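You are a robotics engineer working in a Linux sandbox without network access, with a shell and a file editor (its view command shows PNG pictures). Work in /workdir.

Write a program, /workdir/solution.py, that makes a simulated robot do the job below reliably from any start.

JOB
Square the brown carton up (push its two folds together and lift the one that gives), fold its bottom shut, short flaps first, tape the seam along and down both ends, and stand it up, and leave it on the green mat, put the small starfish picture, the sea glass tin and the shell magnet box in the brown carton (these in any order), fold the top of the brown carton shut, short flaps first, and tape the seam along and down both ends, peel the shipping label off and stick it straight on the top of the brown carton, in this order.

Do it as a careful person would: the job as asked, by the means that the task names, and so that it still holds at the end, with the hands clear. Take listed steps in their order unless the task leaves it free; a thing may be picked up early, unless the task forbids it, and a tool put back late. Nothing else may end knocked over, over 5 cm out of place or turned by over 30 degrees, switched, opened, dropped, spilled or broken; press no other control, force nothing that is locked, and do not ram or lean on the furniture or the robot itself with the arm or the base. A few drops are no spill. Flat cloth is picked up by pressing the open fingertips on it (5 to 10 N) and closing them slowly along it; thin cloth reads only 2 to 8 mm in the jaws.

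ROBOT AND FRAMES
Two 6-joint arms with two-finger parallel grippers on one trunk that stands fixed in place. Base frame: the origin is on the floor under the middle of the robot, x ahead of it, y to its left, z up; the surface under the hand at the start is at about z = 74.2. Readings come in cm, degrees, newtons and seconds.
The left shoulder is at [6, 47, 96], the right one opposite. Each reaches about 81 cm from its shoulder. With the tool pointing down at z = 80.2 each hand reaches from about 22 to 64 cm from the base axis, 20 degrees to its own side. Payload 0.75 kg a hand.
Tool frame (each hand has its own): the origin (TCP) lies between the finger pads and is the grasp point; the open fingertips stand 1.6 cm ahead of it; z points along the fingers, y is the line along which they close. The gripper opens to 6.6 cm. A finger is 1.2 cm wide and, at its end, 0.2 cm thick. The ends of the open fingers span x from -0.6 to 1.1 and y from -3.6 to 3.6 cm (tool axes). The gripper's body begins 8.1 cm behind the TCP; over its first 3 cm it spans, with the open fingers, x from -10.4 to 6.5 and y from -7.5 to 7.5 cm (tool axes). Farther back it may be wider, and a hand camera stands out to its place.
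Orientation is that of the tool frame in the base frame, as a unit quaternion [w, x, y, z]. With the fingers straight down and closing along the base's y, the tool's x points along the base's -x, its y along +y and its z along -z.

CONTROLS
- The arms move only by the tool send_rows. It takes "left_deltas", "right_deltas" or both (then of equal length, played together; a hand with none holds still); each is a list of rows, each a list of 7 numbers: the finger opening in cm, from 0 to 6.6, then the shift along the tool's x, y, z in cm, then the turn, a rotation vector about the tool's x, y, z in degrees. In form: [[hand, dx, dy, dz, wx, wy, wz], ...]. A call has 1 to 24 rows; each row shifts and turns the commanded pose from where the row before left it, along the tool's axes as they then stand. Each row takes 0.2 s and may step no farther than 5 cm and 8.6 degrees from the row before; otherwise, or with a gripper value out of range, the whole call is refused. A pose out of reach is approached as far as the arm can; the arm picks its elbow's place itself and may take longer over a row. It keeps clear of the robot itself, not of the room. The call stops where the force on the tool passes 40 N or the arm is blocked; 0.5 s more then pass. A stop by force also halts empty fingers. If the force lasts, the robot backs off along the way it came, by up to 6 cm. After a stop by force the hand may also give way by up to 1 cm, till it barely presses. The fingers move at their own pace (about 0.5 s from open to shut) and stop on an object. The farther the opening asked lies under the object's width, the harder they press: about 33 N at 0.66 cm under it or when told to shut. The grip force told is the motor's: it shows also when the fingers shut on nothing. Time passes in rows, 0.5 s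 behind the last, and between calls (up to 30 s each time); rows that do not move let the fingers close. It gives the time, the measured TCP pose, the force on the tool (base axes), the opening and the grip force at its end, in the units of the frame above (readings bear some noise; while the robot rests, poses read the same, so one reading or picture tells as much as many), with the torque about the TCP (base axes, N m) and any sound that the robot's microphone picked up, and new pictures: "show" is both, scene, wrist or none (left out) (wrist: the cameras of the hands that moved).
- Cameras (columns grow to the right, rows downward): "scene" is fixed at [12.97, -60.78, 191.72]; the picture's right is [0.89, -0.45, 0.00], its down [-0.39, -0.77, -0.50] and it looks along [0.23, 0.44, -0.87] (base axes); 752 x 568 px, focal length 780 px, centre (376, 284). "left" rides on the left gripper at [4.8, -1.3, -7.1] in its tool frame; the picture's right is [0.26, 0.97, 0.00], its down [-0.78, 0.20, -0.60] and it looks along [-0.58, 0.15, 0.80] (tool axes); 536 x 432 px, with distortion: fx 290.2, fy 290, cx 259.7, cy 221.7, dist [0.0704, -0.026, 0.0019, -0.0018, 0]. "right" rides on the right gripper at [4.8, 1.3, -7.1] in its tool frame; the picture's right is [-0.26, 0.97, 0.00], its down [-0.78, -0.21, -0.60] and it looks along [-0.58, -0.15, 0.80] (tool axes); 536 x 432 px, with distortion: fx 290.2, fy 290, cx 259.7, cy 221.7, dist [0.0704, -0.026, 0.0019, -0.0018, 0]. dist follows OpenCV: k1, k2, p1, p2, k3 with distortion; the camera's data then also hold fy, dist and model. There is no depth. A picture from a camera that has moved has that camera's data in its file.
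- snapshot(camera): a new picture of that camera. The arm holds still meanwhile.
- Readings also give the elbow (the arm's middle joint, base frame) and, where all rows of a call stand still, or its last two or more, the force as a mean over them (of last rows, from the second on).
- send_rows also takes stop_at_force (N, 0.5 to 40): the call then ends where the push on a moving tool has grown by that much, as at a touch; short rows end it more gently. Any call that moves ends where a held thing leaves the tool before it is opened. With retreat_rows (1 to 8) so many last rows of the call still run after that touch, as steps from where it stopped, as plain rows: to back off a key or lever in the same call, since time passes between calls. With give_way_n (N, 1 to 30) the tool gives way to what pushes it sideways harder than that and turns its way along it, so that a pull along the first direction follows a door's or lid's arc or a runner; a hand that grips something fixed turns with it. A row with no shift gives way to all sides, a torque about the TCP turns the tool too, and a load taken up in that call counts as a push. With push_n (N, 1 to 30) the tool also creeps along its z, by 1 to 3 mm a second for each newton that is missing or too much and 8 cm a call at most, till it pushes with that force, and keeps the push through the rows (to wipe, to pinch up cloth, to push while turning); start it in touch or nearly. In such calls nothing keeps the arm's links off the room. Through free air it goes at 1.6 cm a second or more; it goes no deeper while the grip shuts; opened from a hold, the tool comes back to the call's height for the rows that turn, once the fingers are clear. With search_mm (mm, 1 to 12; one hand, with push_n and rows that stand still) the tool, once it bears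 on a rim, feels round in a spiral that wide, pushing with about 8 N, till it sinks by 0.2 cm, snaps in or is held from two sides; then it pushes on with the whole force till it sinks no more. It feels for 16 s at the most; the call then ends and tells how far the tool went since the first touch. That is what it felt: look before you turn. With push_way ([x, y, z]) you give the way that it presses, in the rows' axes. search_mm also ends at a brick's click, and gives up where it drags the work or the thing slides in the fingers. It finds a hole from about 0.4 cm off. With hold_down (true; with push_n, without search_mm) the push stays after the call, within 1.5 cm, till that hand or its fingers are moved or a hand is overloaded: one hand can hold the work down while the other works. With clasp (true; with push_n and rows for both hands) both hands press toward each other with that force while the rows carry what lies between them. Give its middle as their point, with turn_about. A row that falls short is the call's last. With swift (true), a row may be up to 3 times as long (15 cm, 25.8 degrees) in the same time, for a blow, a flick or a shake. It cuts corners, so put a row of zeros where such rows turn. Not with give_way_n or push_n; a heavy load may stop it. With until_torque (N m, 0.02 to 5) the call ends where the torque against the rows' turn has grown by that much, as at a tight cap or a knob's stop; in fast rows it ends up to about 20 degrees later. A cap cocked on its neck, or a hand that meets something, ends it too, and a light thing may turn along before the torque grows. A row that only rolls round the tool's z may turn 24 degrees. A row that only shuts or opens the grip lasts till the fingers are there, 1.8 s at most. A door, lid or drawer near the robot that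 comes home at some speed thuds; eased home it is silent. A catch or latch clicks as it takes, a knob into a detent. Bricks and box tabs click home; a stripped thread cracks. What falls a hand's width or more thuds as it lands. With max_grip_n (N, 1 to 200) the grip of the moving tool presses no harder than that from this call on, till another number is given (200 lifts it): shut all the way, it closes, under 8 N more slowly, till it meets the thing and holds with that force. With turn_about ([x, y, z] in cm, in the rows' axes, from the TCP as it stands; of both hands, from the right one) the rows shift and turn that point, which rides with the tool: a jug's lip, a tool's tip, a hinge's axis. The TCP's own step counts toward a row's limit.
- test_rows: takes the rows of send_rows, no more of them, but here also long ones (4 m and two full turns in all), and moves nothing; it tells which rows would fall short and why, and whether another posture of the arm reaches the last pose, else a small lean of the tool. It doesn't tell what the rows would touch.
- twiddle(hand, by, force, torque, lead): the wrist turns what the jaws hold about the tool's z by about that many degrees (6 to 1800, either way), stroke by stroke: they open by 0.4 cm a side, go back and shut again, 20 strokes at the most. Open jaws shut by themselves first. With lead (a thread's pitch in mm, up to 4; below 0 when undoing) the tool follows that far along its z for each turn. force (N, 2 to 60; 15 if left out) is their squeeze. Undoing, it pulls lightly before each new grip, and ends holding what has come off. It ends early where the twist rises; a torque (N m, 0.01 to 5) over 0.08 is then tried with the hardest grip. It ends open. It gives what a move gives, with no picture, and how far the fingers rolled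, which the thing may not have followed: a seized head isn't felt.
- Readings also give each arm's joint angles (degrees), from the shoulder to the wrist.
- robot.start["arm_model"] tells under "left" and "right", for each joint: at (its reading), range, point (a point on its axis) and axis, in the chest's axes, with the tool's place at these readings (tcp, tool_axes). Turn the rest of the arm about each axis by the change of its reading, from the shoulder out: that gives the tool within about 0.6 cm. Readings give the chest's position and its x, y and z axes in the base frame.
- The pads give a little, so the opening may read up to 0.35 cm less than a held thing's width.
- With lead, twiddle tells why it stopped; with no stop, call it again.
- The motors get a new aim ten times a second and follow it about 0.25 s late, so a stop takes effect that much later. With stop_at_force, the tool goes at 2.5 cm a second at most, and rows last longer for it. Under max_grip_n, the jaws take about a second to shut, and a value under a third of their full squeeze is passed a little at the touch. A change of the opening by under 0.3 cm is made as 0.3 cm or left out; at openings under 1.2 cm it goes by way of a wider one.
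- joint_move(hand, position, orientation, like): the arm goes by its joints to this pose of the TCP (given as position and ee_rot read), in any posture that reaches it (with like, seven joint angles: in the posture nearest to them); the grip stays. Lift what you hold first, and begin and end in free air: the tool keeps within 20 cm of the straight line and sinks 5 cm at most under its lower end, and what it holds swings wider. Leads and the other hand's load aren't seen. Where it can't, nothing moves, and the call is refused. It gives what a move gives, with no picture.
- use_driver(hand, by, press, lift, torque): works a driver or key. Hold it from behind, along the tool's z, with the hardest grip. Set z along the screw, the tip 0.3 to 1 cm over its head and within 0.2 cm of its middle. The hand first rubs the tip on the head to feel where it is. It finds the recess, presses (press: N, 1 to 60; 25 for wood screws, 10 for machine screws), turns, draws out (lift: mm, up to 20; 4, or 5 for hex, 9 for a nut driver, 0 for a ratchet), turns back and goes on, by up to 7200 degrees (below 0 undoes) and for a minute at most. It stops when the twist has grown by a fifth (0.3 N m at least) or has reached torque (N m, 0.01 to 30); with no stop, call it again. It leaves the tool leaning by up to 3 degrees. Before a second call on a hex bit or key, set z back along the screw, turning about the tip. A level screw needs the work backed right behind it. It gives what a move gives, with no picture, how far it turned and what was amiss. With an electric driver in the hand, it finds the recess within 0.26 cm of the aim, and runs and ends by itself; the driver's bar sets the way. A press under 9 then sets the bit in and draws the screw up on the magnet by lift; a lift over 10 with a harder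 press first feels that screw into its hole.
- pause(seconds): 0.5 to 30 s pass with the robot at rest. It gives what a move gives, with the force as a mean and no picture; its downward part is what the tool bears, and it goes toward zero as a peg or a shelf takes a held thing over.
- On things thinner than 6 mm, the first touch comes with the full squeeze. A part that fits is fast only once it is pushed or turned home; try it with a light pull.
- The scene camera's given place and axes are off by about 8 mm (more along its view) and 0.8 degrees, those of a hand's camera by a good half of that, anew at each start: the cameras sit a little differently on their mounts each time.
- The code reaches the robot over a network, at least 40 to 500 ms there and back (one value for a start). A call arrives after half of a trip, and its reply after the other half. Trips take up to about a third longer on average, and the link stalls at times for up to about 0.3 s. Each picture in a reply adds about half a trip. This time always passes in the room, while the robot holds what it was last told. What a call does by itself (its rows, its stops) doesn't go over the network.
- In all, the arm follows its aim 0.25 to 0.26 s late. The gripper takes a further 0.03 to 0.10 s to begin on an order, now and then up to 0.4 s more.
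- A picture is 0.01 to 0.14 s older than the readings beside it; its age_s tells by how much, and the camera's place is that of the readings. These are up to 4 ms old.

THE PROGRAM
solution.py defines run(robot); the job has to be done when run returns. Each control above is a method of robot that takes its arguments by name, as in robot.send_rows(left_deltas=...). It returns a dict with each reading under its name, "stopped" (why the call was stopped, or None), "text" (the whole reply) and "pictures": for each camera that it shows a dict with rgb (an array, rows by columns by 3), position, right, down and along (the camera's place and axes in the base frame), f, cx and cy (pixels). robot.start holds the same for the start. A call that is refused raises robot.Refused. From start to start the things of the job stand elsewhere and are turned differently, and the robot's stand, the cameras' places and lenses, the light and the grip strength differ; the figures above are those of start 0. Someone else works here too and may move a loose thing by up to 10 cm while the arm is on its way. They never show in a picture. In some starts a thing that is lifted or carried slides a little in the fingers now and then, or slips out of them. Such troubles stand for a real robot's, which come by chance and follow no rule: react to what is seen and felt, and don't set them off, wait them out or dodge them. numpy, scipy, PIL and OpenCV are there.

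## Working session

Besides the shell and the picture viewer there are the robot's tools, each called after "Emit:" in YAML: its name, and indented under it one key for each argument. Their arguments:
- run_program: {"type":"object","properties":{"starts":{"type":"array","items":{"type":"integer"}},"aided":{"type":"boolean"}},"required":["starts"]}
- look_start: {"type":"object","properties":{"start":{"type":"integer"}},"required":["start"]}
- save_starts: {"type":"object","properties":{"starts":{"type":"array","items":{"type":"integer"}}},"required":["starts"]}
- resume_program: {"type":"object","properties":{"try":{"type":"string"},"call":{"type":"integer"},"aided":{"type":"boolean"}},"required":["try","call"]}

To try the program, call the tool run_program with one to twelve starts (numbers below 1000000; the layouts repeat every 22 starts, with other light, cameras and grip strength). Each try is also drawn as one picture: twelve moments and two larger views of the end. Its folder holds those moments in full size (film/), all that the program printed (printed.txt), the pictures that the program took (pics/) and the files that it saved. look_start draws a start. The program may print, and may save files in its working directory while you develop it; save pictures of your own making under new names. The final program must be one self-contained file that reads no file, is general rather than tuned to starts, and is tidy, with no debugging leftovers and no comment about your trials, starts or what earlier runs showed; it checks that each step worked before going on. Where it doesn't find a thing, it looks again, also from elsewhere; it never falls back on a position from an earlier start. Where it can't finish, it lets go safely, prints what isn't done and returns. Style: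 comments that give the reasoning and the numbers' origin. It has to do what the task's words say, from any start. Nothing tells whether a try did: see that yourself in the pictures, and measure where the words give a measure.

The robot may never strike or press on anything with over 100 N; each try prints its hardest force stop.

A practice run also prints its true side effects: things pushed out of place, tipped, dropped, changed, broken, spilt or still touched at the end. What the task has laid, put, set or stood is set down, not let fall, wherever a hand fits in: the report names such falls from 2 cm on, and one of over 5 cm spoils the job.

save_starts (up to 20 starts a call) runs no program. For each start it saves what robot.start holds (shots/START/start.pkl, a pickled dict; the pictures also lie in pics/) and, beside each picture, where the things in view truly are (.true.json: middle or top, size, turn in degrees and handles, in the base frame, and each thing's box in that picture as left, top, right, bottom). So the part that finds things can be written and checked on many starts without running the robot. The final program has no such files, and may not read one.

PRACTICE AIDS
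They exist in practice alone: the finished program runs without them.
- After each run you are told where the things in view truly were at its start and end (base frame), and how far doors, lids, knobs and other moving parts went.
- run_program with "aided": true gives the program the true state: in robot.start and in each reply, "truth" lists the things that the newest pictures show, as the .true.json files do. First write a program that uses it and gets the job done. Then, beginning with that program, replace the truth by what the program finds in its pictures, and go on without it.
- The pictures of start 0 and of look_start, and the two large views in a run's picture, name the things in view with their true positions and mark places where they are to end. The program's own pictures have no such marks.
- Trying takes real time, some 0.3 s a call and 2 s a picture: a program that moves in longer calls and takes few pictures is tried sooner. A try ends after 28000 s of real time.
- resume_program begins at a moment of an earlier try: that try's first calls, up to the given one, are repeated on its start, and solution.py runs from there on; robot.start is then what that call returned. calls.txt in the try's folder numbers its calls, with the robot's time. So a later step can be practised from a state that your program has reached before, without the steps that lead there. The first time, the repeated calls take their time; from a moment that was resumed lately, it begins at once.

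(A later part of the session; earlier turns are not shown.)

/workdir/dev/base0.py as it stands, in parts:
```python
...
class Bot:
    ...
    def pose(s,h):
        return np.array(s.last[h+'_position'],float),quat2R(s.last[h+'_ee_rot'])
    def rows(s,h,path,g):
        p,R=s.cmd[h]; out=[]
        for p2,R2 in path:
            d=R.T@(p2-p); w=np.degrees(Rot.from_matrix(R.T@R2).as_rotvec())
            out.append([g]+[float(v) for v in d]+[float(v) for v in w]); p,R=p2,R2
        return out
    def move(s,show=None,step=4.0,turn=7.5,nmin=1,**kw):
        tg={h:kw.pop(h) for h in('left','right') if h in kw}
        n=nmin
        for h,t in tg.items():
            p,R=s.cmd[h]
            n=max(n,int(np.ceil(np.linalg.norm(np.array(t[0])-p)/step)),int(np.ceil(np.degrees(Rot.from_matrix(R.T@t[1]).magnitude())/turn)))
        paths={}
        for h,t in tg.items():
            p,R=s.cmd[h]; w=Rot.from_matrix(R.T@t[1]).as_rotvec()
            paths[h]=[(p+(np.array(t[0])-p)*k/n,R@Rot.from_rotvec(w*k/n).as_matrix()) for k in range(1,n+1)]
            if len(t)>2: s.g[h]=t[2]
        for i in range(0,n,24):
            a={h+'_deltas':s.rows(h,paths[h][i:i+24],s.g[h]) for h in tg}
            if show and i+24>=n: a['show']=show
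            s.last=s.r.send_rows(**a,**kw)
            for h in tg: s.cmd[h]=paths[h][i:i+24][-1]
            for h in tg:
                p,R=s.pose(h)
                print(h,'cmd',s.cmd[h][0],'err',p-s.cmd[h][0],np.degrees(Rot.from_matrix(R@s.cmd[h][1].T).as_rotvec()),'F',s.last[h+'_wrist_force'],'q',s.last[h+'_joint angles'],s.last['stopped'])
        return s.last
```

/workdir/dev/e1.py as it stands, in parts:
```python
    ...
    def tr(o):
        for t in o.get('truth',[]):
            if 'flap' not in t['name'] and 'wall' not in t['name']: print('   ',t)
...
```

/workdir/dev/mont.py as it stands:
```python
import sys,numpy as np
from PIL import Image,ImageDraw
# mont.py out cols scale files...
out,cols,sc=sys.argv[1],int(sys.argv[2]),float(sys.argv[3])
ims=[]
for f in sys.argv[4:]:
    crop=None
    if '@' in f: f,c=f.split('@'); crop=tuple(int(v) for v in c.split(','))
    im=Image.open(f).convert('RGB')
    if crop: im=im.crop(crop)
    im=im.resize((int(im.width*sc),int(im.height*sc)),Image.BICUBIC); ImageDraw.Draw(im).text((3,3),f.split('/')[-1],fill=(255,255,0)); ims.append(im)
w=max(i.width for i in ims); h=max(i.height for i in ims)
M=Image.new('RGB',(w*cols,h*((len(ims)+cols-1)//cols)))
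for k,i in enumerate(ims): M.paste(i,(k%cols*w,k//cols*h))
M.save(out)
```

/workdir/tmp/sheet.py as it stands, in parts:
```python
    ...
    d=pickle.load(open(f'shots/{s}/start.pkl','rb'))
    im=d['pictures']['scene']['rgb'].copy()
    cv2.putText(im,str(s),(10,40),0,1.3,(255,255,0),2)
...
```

View /workdir/tmp/m.png

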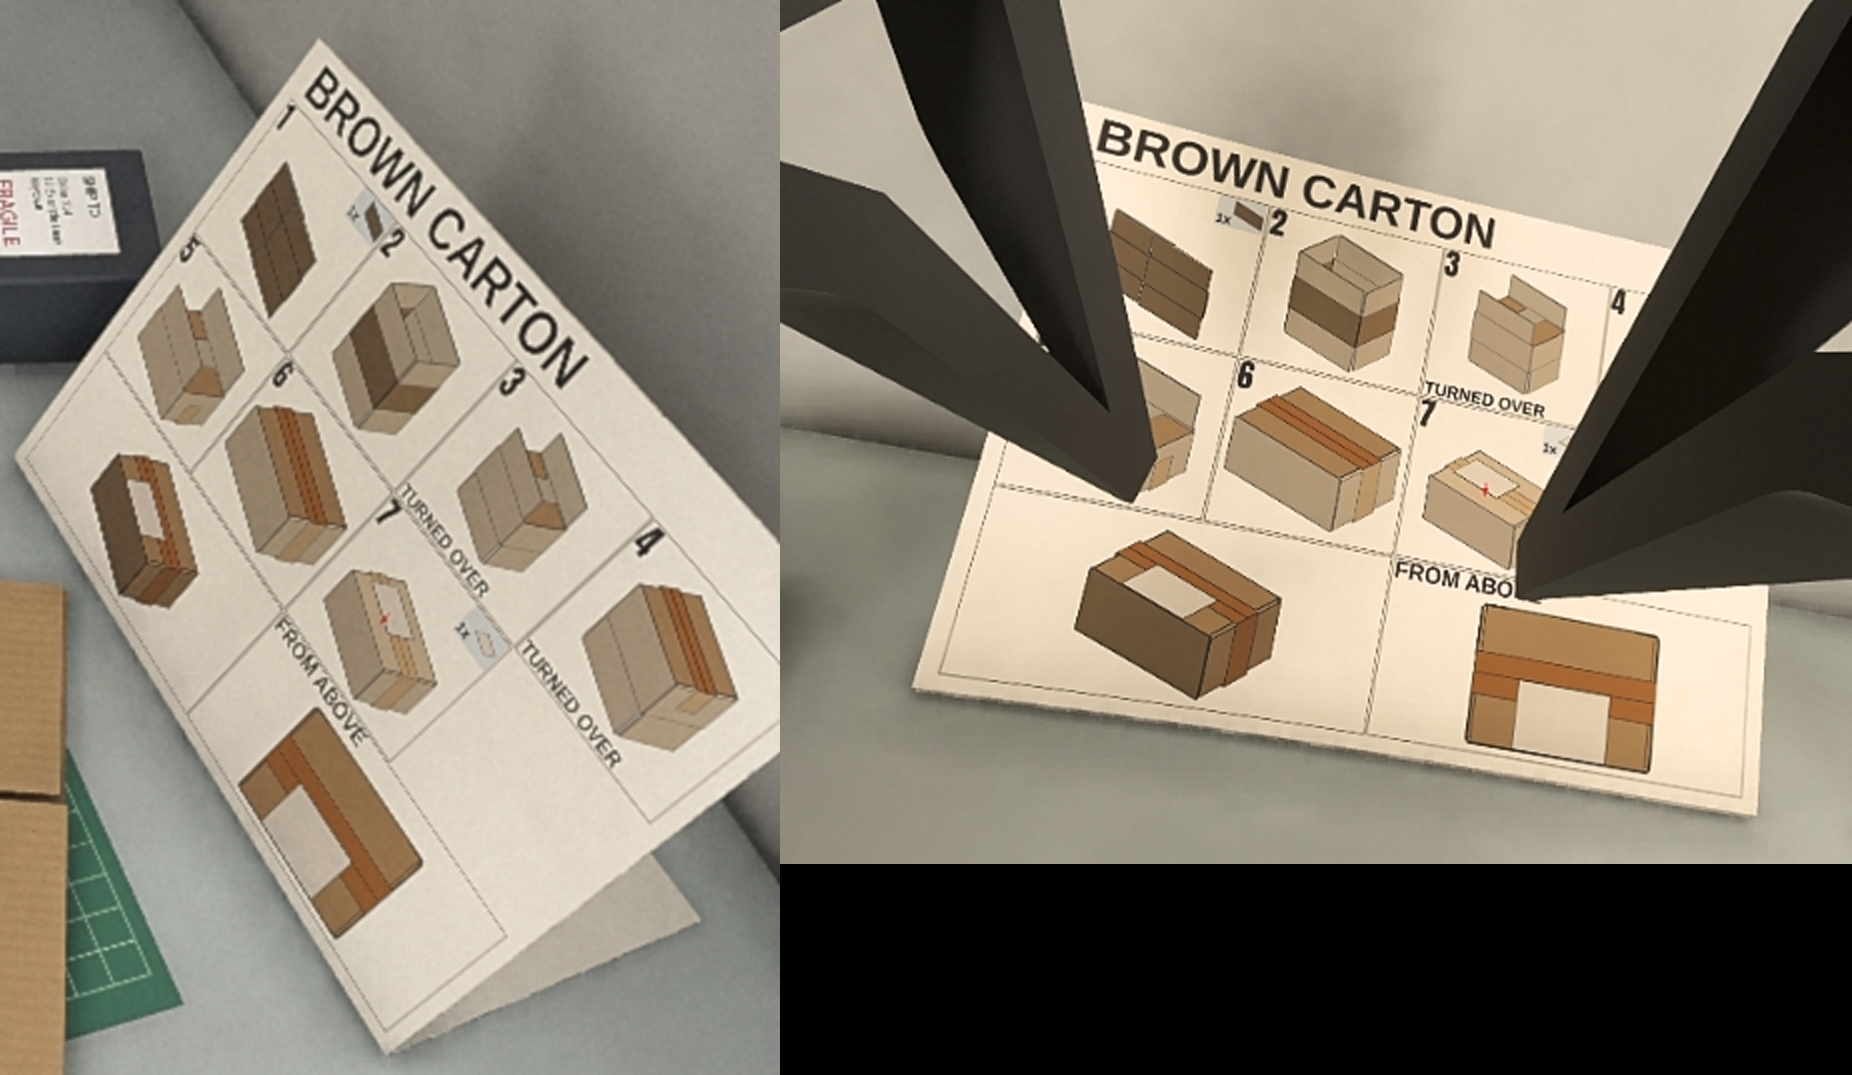

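View /workdir/tmp/m2.png

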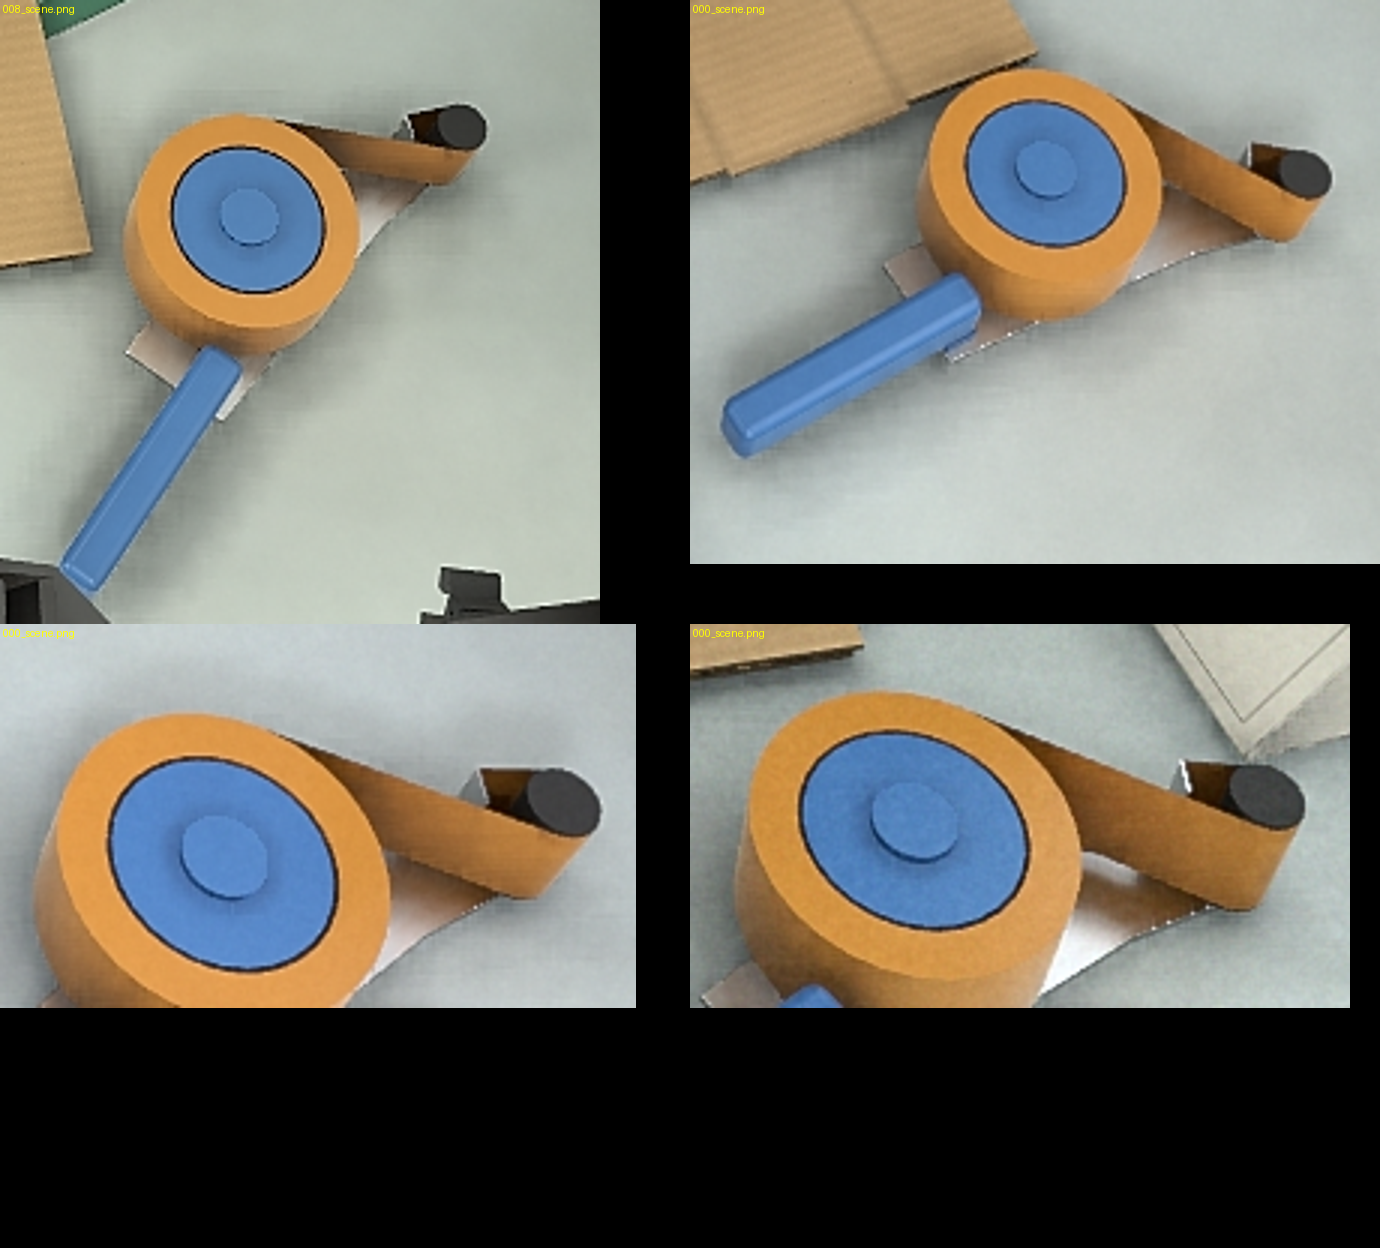

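```bash
cd /workdir
cat > dev/lib.py <<'E'
import numpy as np, cv2, json, pickle, time
from scipy.spatial.transform import Rotation as Rot
np.set_printoptions(precision=2, suppress=True, linewidth=200)
X,Y,Z=np.eye(3)
HANDS=('left','right')
def V(*a): return np.array(a,float)
def unit(v):
    v=np.asarray(v,float); return v/np.linalg.norm(v)
def rot(axis,deg): return Rot.from_rotvec(unit(axis)*np.radians(deg)).as_matrix()
def rotv(w): return Rot.from_rotvec(np.radians(w)).as_matrix()
def logR(R): return np.degrees(Rot.from_matrix(R).as_rotvec())
def quat2R(q): return Rot.from_quat([q[1],q[2],q[3],q[0]]).as_matrix()
def R2quat(R):
    q=Rot.from_matrix(R).as_quat(); return [float(v) for v in (q[3],q[0],q[1],q[2])]
def frame(z,x=None,y=None):
    z=unit(z)
    if x is not None:
        x=np.asarray(x,float); x=unit(x-z*(x@z)); return np.column_stack([x,np.cross(z,x),z])
    y=np.asarray(y,float); y=unit(y-z*(y@z)); return np.column_stack([np.cross(y,z),y,z])
def T(p=(0,0,0),R=np.eye(3)):
    M=np.eye(4); M[:3,:3]=R; M[:3,3]=p; return M
inv=np.linalg.inv
def ap(M,p): return np.asarray(p,float)@M[:3,:3].T+M[:3,3]
DOWN=np.diag([-1.,1,-1])
SH={'left':V(6,47,96),'right':V(6,-47,96)}
SG={'left':V(-1,1,1,-1,1,-1),'right':V(1,1,1,1,1,1)}
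LO=V(-175,-104,2,-175,-105,-175); HI=V(175,70,178,175,126,175)
def q6(q): return np.array([q[0],q[1],q[3],q[4],q[5],q[6]],float)
def q7(q): return [float(v) for v in (q[0],q[1],0,q[2],q[3],q[4],q[5])]
def chain(h,q):
    a=np.asarray(q)*SG[h]
    M=T(SH[h],rot(Z,a[0])); out=[M]
    M=M@T(R=rot(Y,a[1])); out.append(M)
    M=M@T((6,0,30),rot(Y,a[2])); out.append(M)
    M=M@T((0,0,20),rot(Z,a[3])); out.append(M)
    M=M@T((0,0,10),rot(Y,a[4])); out.append(M)
    M=M@T((0,0,10.5),rot(Z,a[5])); out.append(M)
    out.append(M@T((0,0,9.5)))
    return out
def fk(h,q): return chain(h,q)[-1]
def ik(h,M):
    """all elbow-up solutions (limits unchecked) and reach margin"""
    w=M[:3,3]-20*M[:3,2]-SH[h]
    a0=np.degrees(np.arctan2(w[1],w[0])); r=np.hypot(w[0],w[1]); d=np.linalg.norm(w)
    L1,L2=np.hypot(6,30),30.
    margin=L1+L2-d; d=min(d,L1+L2-1e-3)
    bend=np.degrees(np.arccos((d*d-L1*L1-L2*L2)/(2*L1*L2)))
    a1=np.degrees(np.arctan2(r,w[2])-np.arccos((d*d+L1*L1-L2*L2)/(2*L1*d)))-11.31
    a2=bend+11.31
    W=(rot(Z,a0)@rot(Y,a1+a2)).T@M[:3,:3]
    b=np.degrees(np.arccos(np.clip(W[2,2],-1,1))); a=np.degrees(np.arctan2(W[1,2],W[0,2])); c=np.degrees(np.arctan2(W[2,1],-W[2,0]))
    wrap=lambda v:(v+180)%360-180
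    return [V(a0,a1,a2,a,b,c)*SG[h],V(a0,a1,a2,wrap(a+180),-b,wrap(c+180))*SG[h]],margin
class Cam:
    def __init__(s,d,M=None):
        s.img=d.get('rgb'); s.f=V(d['f'],d.get('fy',d['f'])); s.c=V(d['cx'],d['cy'])
        s.k=np.array(d.get('dist',[0,0,0,0,0]),float)
        R=Rot.from_matrix(np.column_stack([d['right'],d['down'],d['along']])).as_matrix()
        s.M=T(d['position'],R) if M is None else M
    def px(s,P,M=None):
        M=s.M if M is None else M
        c=(np.asarray(P,float)-M[:3,3])@M[:3,:3]
        z=np.maximum(c[...,2],1e-3); x=np.clip(c[...,0]/z,-1.6,1.6); y=np.clip(c[...,1]/z,-1.4,1.4); r=x*x+y*y; k=s.k
        g=1+k[0]*r+k[1]*r*r+k[4]*r**3
        return np.stack([x*g+2*k[2]*x*y+k[3]*(r+2*x*x),y*g+k[2]*(r+2*y*y)+2*k[3]*x*y],-1)*s.f+s.c
    def ray(s,uv):
        uv=np.asarray(uv,float); K=np.array([[s.f[0],0,s.c[0]],[0,s.f[1],s.c[1]],[0,0,1]])
        n=cv2.undistortPoints(uv.reshape(-1,1,2),K,s.k).reshape(uv.shape)
        return np.concatenate([n,np.ones(uv.shape[:-1]+(1,))],-1)@s.M[:3,:3].T
    def at_z(s,uv,z):
        d=s.ray(uv); return s.M[:3,3]+d*((z-s.M[2,3])/d[...,2:])
    def top(s,x0,x1,y0,y1,z,res=0.1):
        xs=np.arange(x1,x0,-res); ys=np.arange(y1,y0,-res)
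        P=np.stack(np.broadcast_arrays(xs[:,None],ys[None,:],z),-1); uv=s.px(P).astype(np.float32)
        return cv2.remap(s.img,uv[...,0],uv[...,1],cv2.INTER_CUBIC)
def loadcam(f):
    d=json.load(open(f+'.json')); d['rgb']=cv2.imread(f+'.png')[:,:,::-1].copy(); return Cam(d)
def mix(A,B,t): return T(A[:3,3]*(1-t)+B[:3,3]*t,A[:3,:3]@rotv(logR(A[:3,:3].T@B[:3,:3])*t))
def gap(A,B): return np.linalg.norm(A[:3,3]-B[:3,3]),np.linalg.norm(logR(A[:3,:3].T@B[:3,:3]))
LOG=[]
def log(*a):
    with open('log.txt','a') as f: print(*a,file=f)
class Bot:
    def __init__(s,robot):
        s.r=robot; s.o=robot.start; s.n=0
        s.cmd={h:s.pose(h) for h in HANDS}
        s.g={h:(6.6 if s.o[h+'_gripper_width']>6.4 else 0.) for h in HANDS}
        s.tr={}; s.note(s.o)
    def note(s,o):
        s.o=o
        for t in o.get('truth',[]): s.tr[t['name'].replace('brown carton ','')]=t
        LOG.append({k:v for k,v in o.items() if k!='pictures'}|{'cmd':dict(s.cmd),'cams':list(o.get('pictures',{}))})
        pickle.dump(LOG,open('log.pkl','wb'))
    def pose(s,h): return T(s.o[h+'_position'],quat2R(s.o[h+'_ee_rot']))
    def q(s,h): return q6(s.o[h+'_joint angles'])
    def say(s,hs,tag=''):
        for h in hs:
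            M=s.pose(h); C=s.cmd[h]
            log(s.n,tag,h[0],'p',M[:3,3],'e',M[:3,3]-C[:3,3],np.round(logR(M[:3,:3]@C[:3,:3].T),1),'F',s.o[h+'_wrist_force'],'g',s.o[h+'_gripper_width'],'q',np.round(s.q(h)).astype(int),s.o['stopped'] or '',s.o.get('sound',''))
    def angles(s):
        o={t['name'].replace('brown carton ',''):t for t in s.o.get('truth',[])}
        log('     ',{''.join(w[0] for w in n.split()):t['now'] for n,t in o.items() if 'now' in t},[(n,t['centre'],t['yaw'],t['tilt']) for n,t in o.items() if n in('brown carton','blue tape gun')])
    def go(s,show=None,step=4.0,turn=7.5,nmin=1,g=None,tag='',**kw):
        tg={h:kw.pop(h) for h in HANDS if h in kw}
        tg={h:(t if isinstance(t,list) else [t]) for h,t in tg.items()}
        if g is not None:
            for h in tg: s.g[h]=g[h] if isinstance(g,dict) else g
        m=max(len(t) for t in tg.values())
        tg={h:[s.cmd[h]]+t+[t[-1]]*(m-len(t)) for h,t in tg.items()}
        paths={h:[] for h in tg}
        for i in range(m):
            n=nmin
            for h,t in tg.items():
                d,a=gap(t[i],t[i+1]); n=max(n,int(np.ceil(d/step)),int(np.ceil(a/turn)))
            for h,t in tg.items(): paths[h]+=[mix(t[i],t[i+1],k/n) for k in range(1,n+1)]
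        n=len(next(iter(paths.values())))
        for i in range(0,n,24):
            a={}
            for h in tg:
                C=s.cmd[h]; rows=[]
                for M in paths[h][i:i+24]:
                    D=inv(C)@M; C=M; rows.append([float(v) for v in (s.g[h],*D[:3,3],*logR(D[:3,:3]))])
                a[h+'_deltas']=rows; s.cmd[h]=C
            if show and i+24>=n: a['show']=show
            o=s.r.send_rows(**a,**kw); s.n+=1; s.note(o); s.say(tg,tag)
            if o['stopped']:
                for h in tg: s.cmd[h]=s.pose(h)
                break
        if show and s.o.get('truth'): s.angles()
        return s.o
    def exact(s,show=None,n=2,**tg):
        s.go(**tg)
        for k in range(n):
            c={h:T(s.cmd[h][:3,3]+M[:3,3]-s.pose(h)[:3,3],M[:3,:3]@s.pose(h)[:3,:3].T@s.cmd[h][:3,:3]) for h,M in tg.items()}
            s.go(show=show if k==n-1 else None,nmin=2,**c)
    def jm(s,h,M,like=None):
        a={} if like is None else {'like':q7(like)}
        o=s.r.joint_move(hand=h,position=[float(v) for v in M[:3,3]],orientation=R2quat(M[:3,:3]),**a); s.cmd[h]=M; s.n+=1; s.note(o); s.say([h],'jm')
    def snap(s,c):
        o=s.r.snapshot(camera=c); s.n+=1; s.note({**s.o,**o})
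        if o.get('truth'): s.angles()
        return Cam(o['pictures'][c])
    def pause(s,t):
        o=s.r.pause(seconds=t); s.n+=1; s.note(o)
E
cat > tmp/t.py <<'E'
import sys; sys.path.insert(0,'dev')
from lib import *
for s in (0,3,7):
  d=pickle.load(open(f'shots/{s}/start.pkl','rb'))
  for h in HANDS:
    q=q6(d['arm_model'][h]['at']); M=fk(h,q); print(M[:3,3]-d[h+'_position'],logR(M[:3,:3].T@quat2R(d[h+'_ee_rot'])),ik(h,M)[0][0]-q)
print(ik('left',T([50,26,86],frame([1,0,-1.0],x=[0,0,-1]))),ik('right',T([40,-28,88],frame([0,-1,-1.6],x=[0,1,0]))))
c=loadcam('shots/8/pics/000_scene')
a=c.top(20,62,-26,24,74.2,0.05)
c=loadcam('runs/003_start0/pics/001_left')
b=c.top(20,62,-26,24,74.2,0.05)
cv2.imwrite('tmp/m.png',np.hstack([a,b])[:,:,::-1])
E
python3 tmp/t.py
```

```text
[ 0.04 -0.04 -0.03] [-0.03 -0.02 -0.09] [ 0. -0.  0.  0.  0.  0.]
[ 0.02  0.05 -0.04] [ 0.02 -0.08  0.08] [-0. -0.  0.  0.  0.  0.]
[ 0.03  0.   -0.03] [-0.03 -0.08 -0.06] [ 0. -0.  0. -0. -0.  0.]
[ 0.02  0.03 -0.04] [-0.07 -0.03  0.07] [ 0. -0.  0.  0.  0.  0.]
[ 0.02 -0.04 -0.04] [ 0.08 -0.1  -0.08] [ 0. -0.  0. -0. -0.  0.]
[ 0.03  0.04 -0.04] [-0.08 -0.04 -0.03] [ 0. -0.  0. -0.  0.  0.]
([array([ 35.12,  20.27, 116.67, -81.59,  24.28, 107.23]), array([ 35.12,  20.27, 116.67,  98.41, -24.28, -72.77])], np.float64(23.856542955914485)) ([array([ 41.04,  27.26,  92.65, -23.75,  83.04, 138.81]), array([ 41.04,  27.26,  92.65, 156.25, -83.04, -41.19])], np.float64(14.632831882807224))
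```

View /workdir/tmp/m.png

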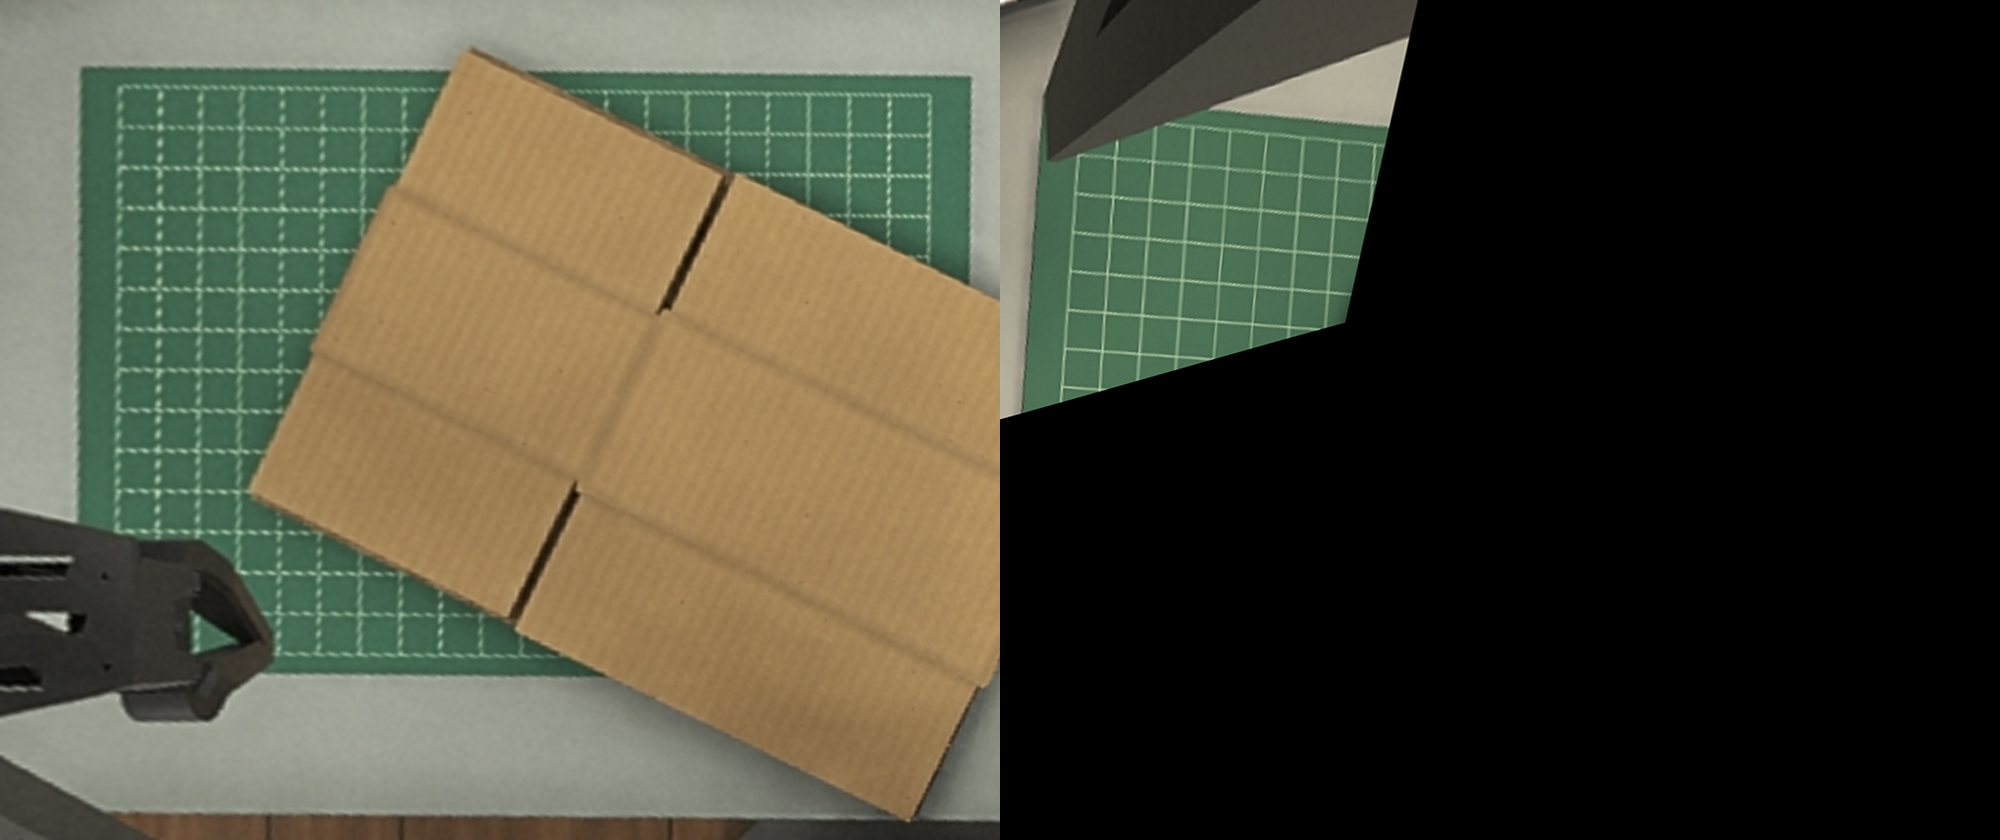

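```bash
cd /workdir; cat > dev/e2.py <<'E'
TIP=V(0.25,0,1.6)
def at(p,R,pt=TIP): return T(np.asarray(p,float)-R@pt,R)
def run(robot):
    b=Bot(robot)
    c=b.tr['brown carton']; C=T([*c['centre'][:2],74.2],rot(Z,c['yaw'])); u,v=C[:3,0],C[:3,1]
    P=lambda *a: ap(C,V(*a))
    def R(t): return frame(-Z*np.cos(np.radians(t))+u*np.sin(np.radians(t)),x=-v)
    b.go(left=at(P(-13,0,8),R(45)),right=at(P(28,0,8),R(-45)),g=0)
    b.exact(left=at(P(-13,0,2),R(45)),right=at(P(28,0,2),R(-45)),n=1)
    b.go(left=at(P(-13,0,-1.5),R(45)),stop_at_force=6,step=0.3,tag='touch')
    b.go(right=at(P(28,0,-1.5),R(-45)),stop_at_force=6,step=0.3,tag='touch',show='both')
    zl=ap(b.pose('left'),TIP)[2]-74.2; zr=ap(b.pose('right'),TIP)[2]-74.2
    log('z',zl,zr)
    b.go(left=at(P(-10.8,0,zl+0.1),R(45)),right=at(P(26,0,zr+0.1),R(-45)),step=0.5,show='both')
    b.go(right=at(P(25,0,zr+0.3),R(-45)),step=0.3,show='scene')
    for a in (10,20,35,50,65,80,92):
        r=13.5
        b.go(right=at(P(11+r*np.cos(np.radians(a)),0,r*np.sin(np.radians(a))),R(-45)),step=0.7,show='scene',tag=str(a))
    b.go(right=at(P(15,0,14),R(-45)),step=0.7,show='scene')
    b.go(right=at(P(30,0,16),R(-45)),left=at(P(-16,0,6),R(45)),step=1,show='scene')
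    b.pause(5); b.snap('scene')
E
cat dev/lib.py dev/e2.py > solution.py
```

```text
(no output)
```

Emit:
run_program:
  starts: [7]
  aided: true

```text
start 7: the program ran to its end; ended at 40 s after 18 calls; force stops 0; side effects: none; picture: runs/004_start7/film.png
truly, at the start (base frame, cm): brown carton middle [47.6, -3.5, 74.4], turned -98.0 degrees; green mat top [47.8, -6.5, 74.2], turned -90.0 degrees; small starfish picture middle [34.0, 24.7, 75.6], turned -88.0 degrees; brown carton inside top [43.4, -2.9, 82.0], turned -98.0 degrees; sea glass tin middle [33.1, 36.7, 75.8], turned 51.0 degrees; shell magnet box middle [43.6, 24.9, 75.6], turned -105.0 degrees; shipping label middle [67.3, 18.4, 81.5], turned -74.0 degrees; brown carton left bottom flap middle [39.9, 1.1, 75.0], turned to 0.0 degrees (shut 90.0, open 0.0); brown carton back bottom flap middle [37.0, -17.1, 75.3], turned to 0.0 degrees (shut 90.0, open 0.0); brown carton front bottom flap middle [39.0, -2.3, 74.4], turned to 0.0 degrees (shut 90.0, open 0.0); brown carton right bottom flap middle [36.9, -20.7, 74.6], turned to -0.0 degrees (shut 90.0, open 0.0); brown carton left wall middle [48.1, 0.0, 75.0], turned to 2.0 degrees (shut 90.0, open 0.0); brown carton back wall middle [45.5, -18.3, 75.3], turned to 178.0 degrees (shut 90.0, open 0.0); brown carton right wall middle [45.0, -21.8, 74.6], turned to 2.0 degrees (shut 90.0, open 0.0); brown carton left top flap middle [56.2, -1.1, 75.0], turned to 0.0 degrees (shut 90.0, open 0.0); label feeder middle [69.8, 19.1, 77.7], turned -74.0 degrees
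truly, at the end (base frame, cm): brown carton middle [50.4, 3.0, 74.4], turned -103.0 degrees; green mat top [47.8, -6.5, 74.2], turned -90.0 degrees; small starfish picture middle [34.0, 24.7, 75.6], turned -88.0 degrees; brown carton inside top [46.3, 4.0, 82.1], turned -103.0 degrees; sea glass tin middle [33.1, 36.7, 75.8], turned 51.0 degrees; shell magnet box middle [43.6, 24.9, 75.6], turned -105.0 degrees; shipping label middle [67.3, 18.4, 81.5], turned -74.0 degrees; brown carton left wall middle [51.2, 6.4, 75.0], turned to 2.0 degrees (shut 90.0, open 0.0); brown carton left bottom flap middle [43.2, 8.3, 75.0], turned to 0.1 degrees (shut 90.0, open 0.0); brown carton left top flap middle [59.2, 4.5, 75.0], turned to 0.1 degrees (shut 90.0, open 0.0); label feeder middle [69.8, 19.1, 77.7], turned -74.0 degrees; blue tape gun middle [49.0, -42.3, 76.9], turned 17.0 degrees; brown carton front bottom flap middle [42.0, 5.0, 74.4], turned to 0.0 degrees (shut 90.0, open 0.0); brown carton front top flap middle [58.8, 1.0, 74.4], turned to -0.1 degrees (shut 90.0, open 0.0); brown carton right wall middle [46.1, -15.0, 74.6], turned to 2.0 degrees (shut 90.0, open 0.0); brown carton right top flap middle [54.1, -16.9, 74.6], turned to -0.0 degrees (shut 90.0, open 0.0)
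truly, parts that move: brown carton left bottom flap turns from 90 (shut) to 0 (open) degrees: 0 at the start, 0 to 0.1 on the way, 0.1 at the end; brown carton back bottom flap turns from 90 (shut) to 0 (open) degrees: 0 at the start, 0 to 0 on the way, 0 at the end; brown carton front bottom flap turns from 90 (shut) to 0 (open) degrees: 0 at the start, 0 to 0 on the way, 0 at the end; brown carton right bottom flap turns from 90 (shut) to 0 (open) degrees: -0 at the start, -0 to -0 on the way, -0 at the end; brown carton left wall turns from 90 (shut) to 0 (open) degrees: 2 at the start, 2 to 2.1 on the way, 2 at the end; brown carton back wall turns from 90 (shut) to 0 (open) degrees: 178 at the start, 178 to 178 on the way, 178 at the end; brown carton right wall turns from 90 (shut) to 0 (open) degrees: 2 at the start, 2 to 2 on the way, 2 at the end; brown carton left top flap turns from 90 (shut) to 0 (open) degrees: 0 at the start, 0 to 0.1 on the way, 0.1 at the end
```

```bash
cd /workdir; cut -c1-260 runs/004_start7/log.txt; python3 dev/mont.py tmp/m.png 3 0.8 $(ls runs/004_start7/pics/*_scene.png | sed -n 2,7p)
```

```text
1  l p [49.57 10.54 83.6 ] e [-0.24  0.08  0.27] [ 0.5 -0.1 -0.2] F [-3.5, 2.2, 0.6] g 0.0 q [ 26  44  77  53  56 -12]  
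1  r p [ 43.42 -32.03  83.75] e [-0.37  0.35  0.42] [ 0.4 -0.1  0. ] F [-2.6, -0.1, 0.3] g 0.0 q [  2  23 120  64  51 -39]  
2  l p [49.49 10.44 77.7 ] e [-0.32 -0.02  0.37] [ 0.1  0.2 -0.4] F [-4.3, 2.4, 0.6] g 0.0 q [ 26  51  76  57  53 -19]  
2  r p [ 43.46 -31.96  77.92] e [-0.33  0.42  0.59] [0.9 0.1 0.1] F [-3.0, 0.3, 2.0] g 0.0 q [  1  32 119  72  48 -50]  
3  l p [49.78 10.33 77.27] e [-0.36 -0.15  0.31] [-0.   0.5 -0.6] F [-4.5, 1.8, 1.5] g 0.0 q [ 26  52  75  58  53 -19]  
3  r p [ 43.93 -32.29  77.24] e [-0.2   0.52  0.5 ] [1.2 0.1 0.3] F [-2.4, 0.0, 1.1] g 0.0 q [  1  34 118  71  48 -50]  
4 touch l p [49.82 10.33 75.69] e [ 0.01 -0.13  1.86] [-0.3  0.  -0.1] F [-0.2, 1.1, 5.2] g 0.0 q [ 26  54  75  59  52 -21] stopped in row 9 (left hand): the force on the tool changed by as much as was asked; the commanded pose now lies on the row's line, as f
5 touch r p [ 43.69 -31.93  74.81] e [-0.1   0.45  0.98] [ 0.9 -0.1  0.3] F [-2.6, -1.0, 4.1] g 0.0 q [  1  38 117  75  47 -56]  
      {'rw': 2.0, 'lw': 2.0, 'rbf': -0.0, 'bw': 178.0, 'ltf': 0.0, 'lbf': 0.0, 'bbf': 0.0, 'btf': 0.0} [('brown carton', [47.6, -3.5, 74.4], -98.0, 0), ('blue tape gun', [49.0, -42.3, 76.9], 17.0, 0)]
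z 0.3714702543687167 -0.5036930953756524
6  l p [49.69  8.48 76.41] e [0.18 0.2  0.61] [0.1 0.2 0.2] F [-3.2, 2.4, 0.9] g 0.0 q [ 28  54  72  58  52 -17]  
6  r p [ 43.55 -30.67  74.86] e [-0.52 -0.27 -0.07] [1. 1. 0.] F [-6.1, -10.7, 6.5] g 0.0 q [  3  38 117  76  47 -53]  
      {'rw': 2.0, 'lw': 2.0, 'rbf': -0.0, 'ltf': 0.0, 'bw': 178.0, 'bbf': 0.0, 'ftf': 0.0, 'btf': 0.0} [('brown carton', [47.6, -3.2, 74.4], -98.0, 0), ('blue tape gun', [49.0, -42.3, 76.9], 17.0, 0)]
7  r p [ 43.56 -30.62  74.88] e [-0.65 -1.21 -0.25] [0.5 1.  0.1] F [-13.9, -23.8, 11.0] g 0.0 q [  4  38 117  75  46 -53]  
      {'rw': 2.0, 'lw': 2.0, 'rbf': -0.0, 'ltf': 0.0, 'bw': 178.0, 'bbf': 0.0, 'ftf': 0.0, 'btf': 0.0} [('brown carton', [47.6, -3.2, 74.4], -98.0, 0), ('blue tape gun', [49.0, -42.3, 76.9], 17.0, 0)]
8 10 r p [ 44.01 -29.6   76.8 ] e [-0.3  -0.89 -0.88] [ 0.2  1.4 -1.2] F [-0.9, -10.6, -2.9] g 0.0 q [  5  35 117  74  46 -47]  
      {'lw': 2.0, 'rw': 2.0, 'ltf': 0.0, 'rbf': -0.0, 'lbf': 0.0, 'bw': 178.0, 'ftf': 0.0, 'bbf': 0.0, 'btf': 0.0} [('brown carton', [48.2, -2.2, 74.9], -99.0, 3), ('blue tape gun', [49.0, -42.3, 76.9], 17.0, 0)]
9 20 r p [ 44.28 -29.11  79.17] e [-0.11 -1.   -0.78] [ 0.   1.2 -1.3] F [0.3, -11.5, -1.4] g 0.0 q [  6  31 117  71  46 -42]  
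      {'lw': 2.0, 'rw': 2.0, 'ltf': 0.0, 'lbf': 0.0, 'rbf': -0.0, 'bw': 178.0, 'ftf': 0.0, 'bbf': 0.0, 'btf': 0.0} [('brown carton', [48.3, -1.9, 75.6], -98.0, 6), ('blue tape gun', [49.0, -42.3, 76.9], 17.0, 0)]
10 35 r p [ 44.59 -28.27  82.17] e [-0.03 -1.77 -0.9 ] [-0.4  1.3 -2. ] F [-2.4, -18.2, -0.2] g 0.0 q [  8  26 116  68  47 -35]  
      {'lw': 2.0, 'rw': 2.0, 'ltf': 0.0, 'lbf': 0.0, 'rbf': -0.0, 'bw': 178.0, 'rtf': -0.0, 'bbf': 0.0, 'btf': 0.0} [('brown carton', [48.6, -1.5, 76.5], -98.0, 11)]
11 50 r p [ 45.43 -26.82  85.  ] e [ 0.48 -2.68 -0.67] [-0.8  0.7 -2.6] F [-5.0, -24.6, 4.1] g 0.0 q [ 10  23 114  64  47 -27]  
      {'lw': 2.1, 'rw': 2.0, 'ltf': 0.0, 'lbf': 0.0, 'rbf': -0.0, 'bw': 178.0, 'bbf': 0.0, 'btf': 0.0} [('brown carton', [49.2, -0.6, 77.3], -98.0, 15), ('blue tape gun', [49.0, -42.3, 76.9], 17.0, 0)]
12 65 r p [ 47.17 -26.05  87.08] e [ 1.8  -4.85 -0.49] [-0.5  0.5 -5.2] F [-2.3, -27.0, 4.9] g 0.0 q [ 11  22 111  62  46 -21]  
      {'lw': 2.1, 'rw': 2.0, 'ltf': 0.0, 'rbf': -0.0, 'bw': 178.0, 'bbf': 0.0, 'btf': 0.0} [('brown carton', [50.0, -0.2, 77.9], -96.0, 19), ('blue tape gun', [49.0, -42.3, 76.9], 17.0, 0)]
13 80 r p [ 48.32 -25.9   87.91] e [ 2.49 -8.03 -0.72] [-0.7 -0.2 -6.8] F [0.4, -0.3, -0.8] g 0.0 q [ 11  22 109  61  46 -18] stopped in row 4 (right hand): the arm was blocked (hand on something outside); the commanded pose is now the measured one 
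      {'lw': 2.0, 'rw': 2.0, 'ltf': 0.0, 'rbf': -0.0, 'bw': 178.0, 'bbf': 0.0, 'btf': 0.0} [('brown carton', [50.4, 0.0, 78.1], -94.0, 20), ('blue tape gun', [49.0, -42.3, 76.9], 17.0, 0)]
14 92 r p [ 50.11 -22.95  89.26] e [ 3.89 -7.87  0.44] [-0.8 -1.5 -8.2] F [2.0, -0.6, 0.0] g 0.0 q [ 15  23 104  60  43 -11] stopped in row 16 (right hand): the arm was blocked (hand on something outside); the commanded pose is now the measured one 
      {'lw': 2.0, 'rw': 2.0, 'ltf': 0.0, 'rbf': -0.0, 'bw': 178.0, 'fbf': 0.0, 'bbf': 0.0, 'btf': 0.0} [('brown carton', [52.2, 2.6, 78.5], -94.0, 22), ('blue tape gun', [49.0, -42.3, 76.9], 17.0, 0)]
15  r p [ 46.46 -21.06  88.69] e [ 0.86 -1.55 -0.64] [-0.9  0.2 -1.9] F [-0.3, -13.4, 3.0] g 0.0 q [ 18  22 107  60  46 -14]  
      {'lw': 2.0, 'rw': 2.0, 'ltf': 0.0, 'rbf': -0.0, 'bw': 178.0, 'bbf': 0.0, 'btf': 0.0} [('brown carton', [51.6, 3.8, 78.4], -102.0, 21), ('blue tape gun', [49.0, -42.3, 76.9], 17.0, 0)]
16  l p [53.36 17.84 80.78] e [ 3.13  4.41 -0.55] [0.7 0.3 4.7] F [4.3, -1.5, -1.9] g 0.0 q [ 18  47  78  54  57 -17]  
16  r p [ 43.55 -34.08  90.8 ] e [ 0.04  0.28 -0.53] [ 0.6  0.8 -0.2] F [3.6, 0.2, -2.0] g 0.0 q [ -2  13 116  55  60 -26]  
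      {'lw': 2.0, 'lbf': 0.1, 'ltf': 0.1, 'fbf': 0.0, 'ftf': -0.1, 'rw': 2.0, 'rbf': -0.0} [('brown carton', [50.4, 3.0, 74.4], -103.0, 0), ('blue tape gun', [49.0, -42.3, 76.9], 17.0, 0)]
      {'lw': 2.0, 'lbf': 0.1, 'ltf': 0.1, 'fbf': 0.0, 'ftf': -0.1, 'rw': 2.0, 'rbf': -0.0} [('brown carton', [50.4, 3.0, 74.4], -103.0, 0), ('blue tape gun', [49.0, -42.3, 76.9], 17.0, 0)]
```

View /workdir/tmp/m.png

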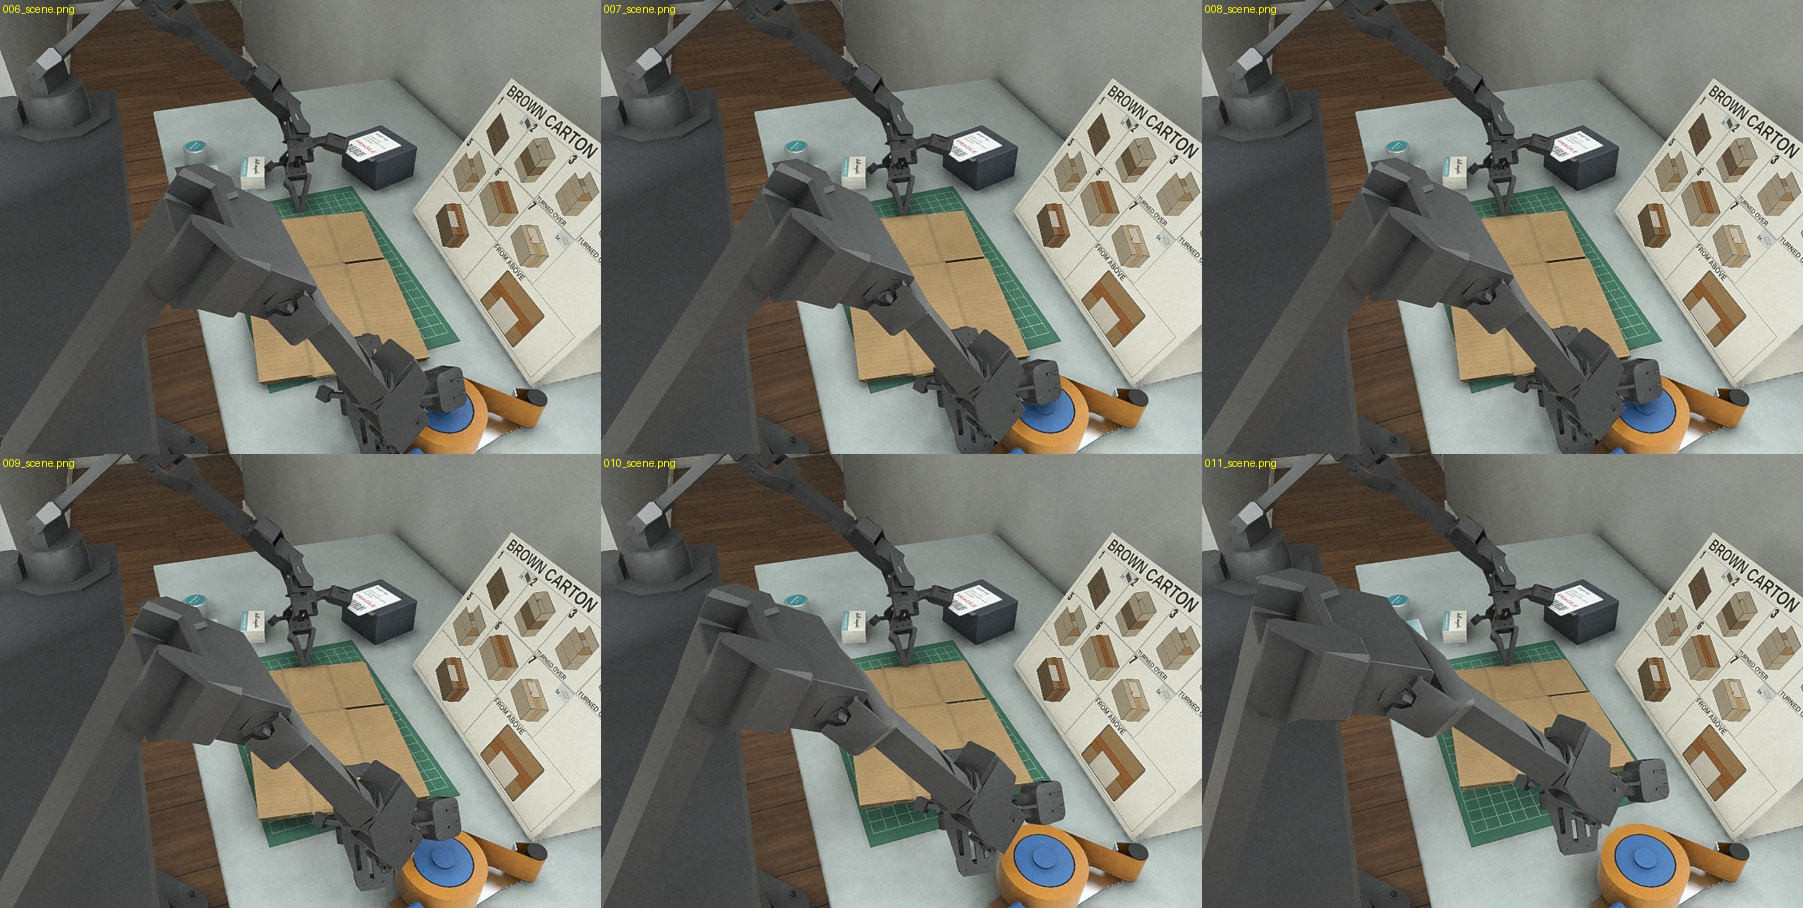

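```bash
cd /workdir; python3 - <<'E'
import re
s=open('dev/lib.py').read()
s=s.replace("s.o['stopped'] or ''","(s.o['stopped'] or '')[:260]")
s+='''
TIP=V(0.25,0,1.6)
def at(p,R,pt=TIP): return T(np.asarray(p,float)-R@pt,R)
'''
open('dev/lib.py','w').write(s)
E
grep -o "stopped in row 9.*" runs/004_start7/log.txt
cat > dev/e2.py <<'E'
def run(robot):
    b=Bot(robot)
    c=b.tr['brown carton']; C=T([*c['centre'][:2],74.2],rot(Z,c['yaw'])); u,v=C[:3,0],C[:3,1]
    P=lambda *a: ap(C,V(*a))
    def R(t): return frame(-Z*np.cos(np.radians(t))+u*np.sin(np.radians(t)),x=-v)
    tip=lambda h: ap(inv(C),ap(b.pose(h),TIP))
    b.go(left=at(P(-13,0,8),R(45)),right=at(P(28,0,8),R(-45)),g=0)
    b.exact(left=at(P(-12.5,0,2),R(45)),right=at(P(28,0,2),R(-45)),n=1)
    for z in (0,-1,-2):
        b.go(left=at(P(-12.5,0,z),R(45)),right=at(P(28,0,z),R(-45)),step=0.5,show='wrist' if z==-2 else None); log(tip('left'),tip('right'))
    zr=tip('right')[2]
    b.go(left=at(P(-12.5,0,-1.5),R(45)),right=at(P(28,0,3),R(-45)))
    for dz in (0.5,0.8,1.1):
        b.exact(right=at(P(28,0,zr+dz),R(-45)))
        log('dz',dz,tip('right')[2]-zr)
        for k in (4.0,1.5,1.0):
            b.go(right=T(b.cmd['right'][:3,3]-u*k,b.cmd['right'][:3,:3]),step=0.4,show='both' if k==1 else 'wrist'); log(tip('left'),tip('right'))
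        b.go(right=T(b.cmd['right'][:3,3]+u*6,b.cmd['right'][:3,:3]),step=1)
E
cat dev/lib.py dev/e2.py > solution.py
```

```text
stopped in row 9 (left hand): the force on the tool changed by as much as was asked; the commanded pose now lies on the row's line, as far along as the tool got 
```

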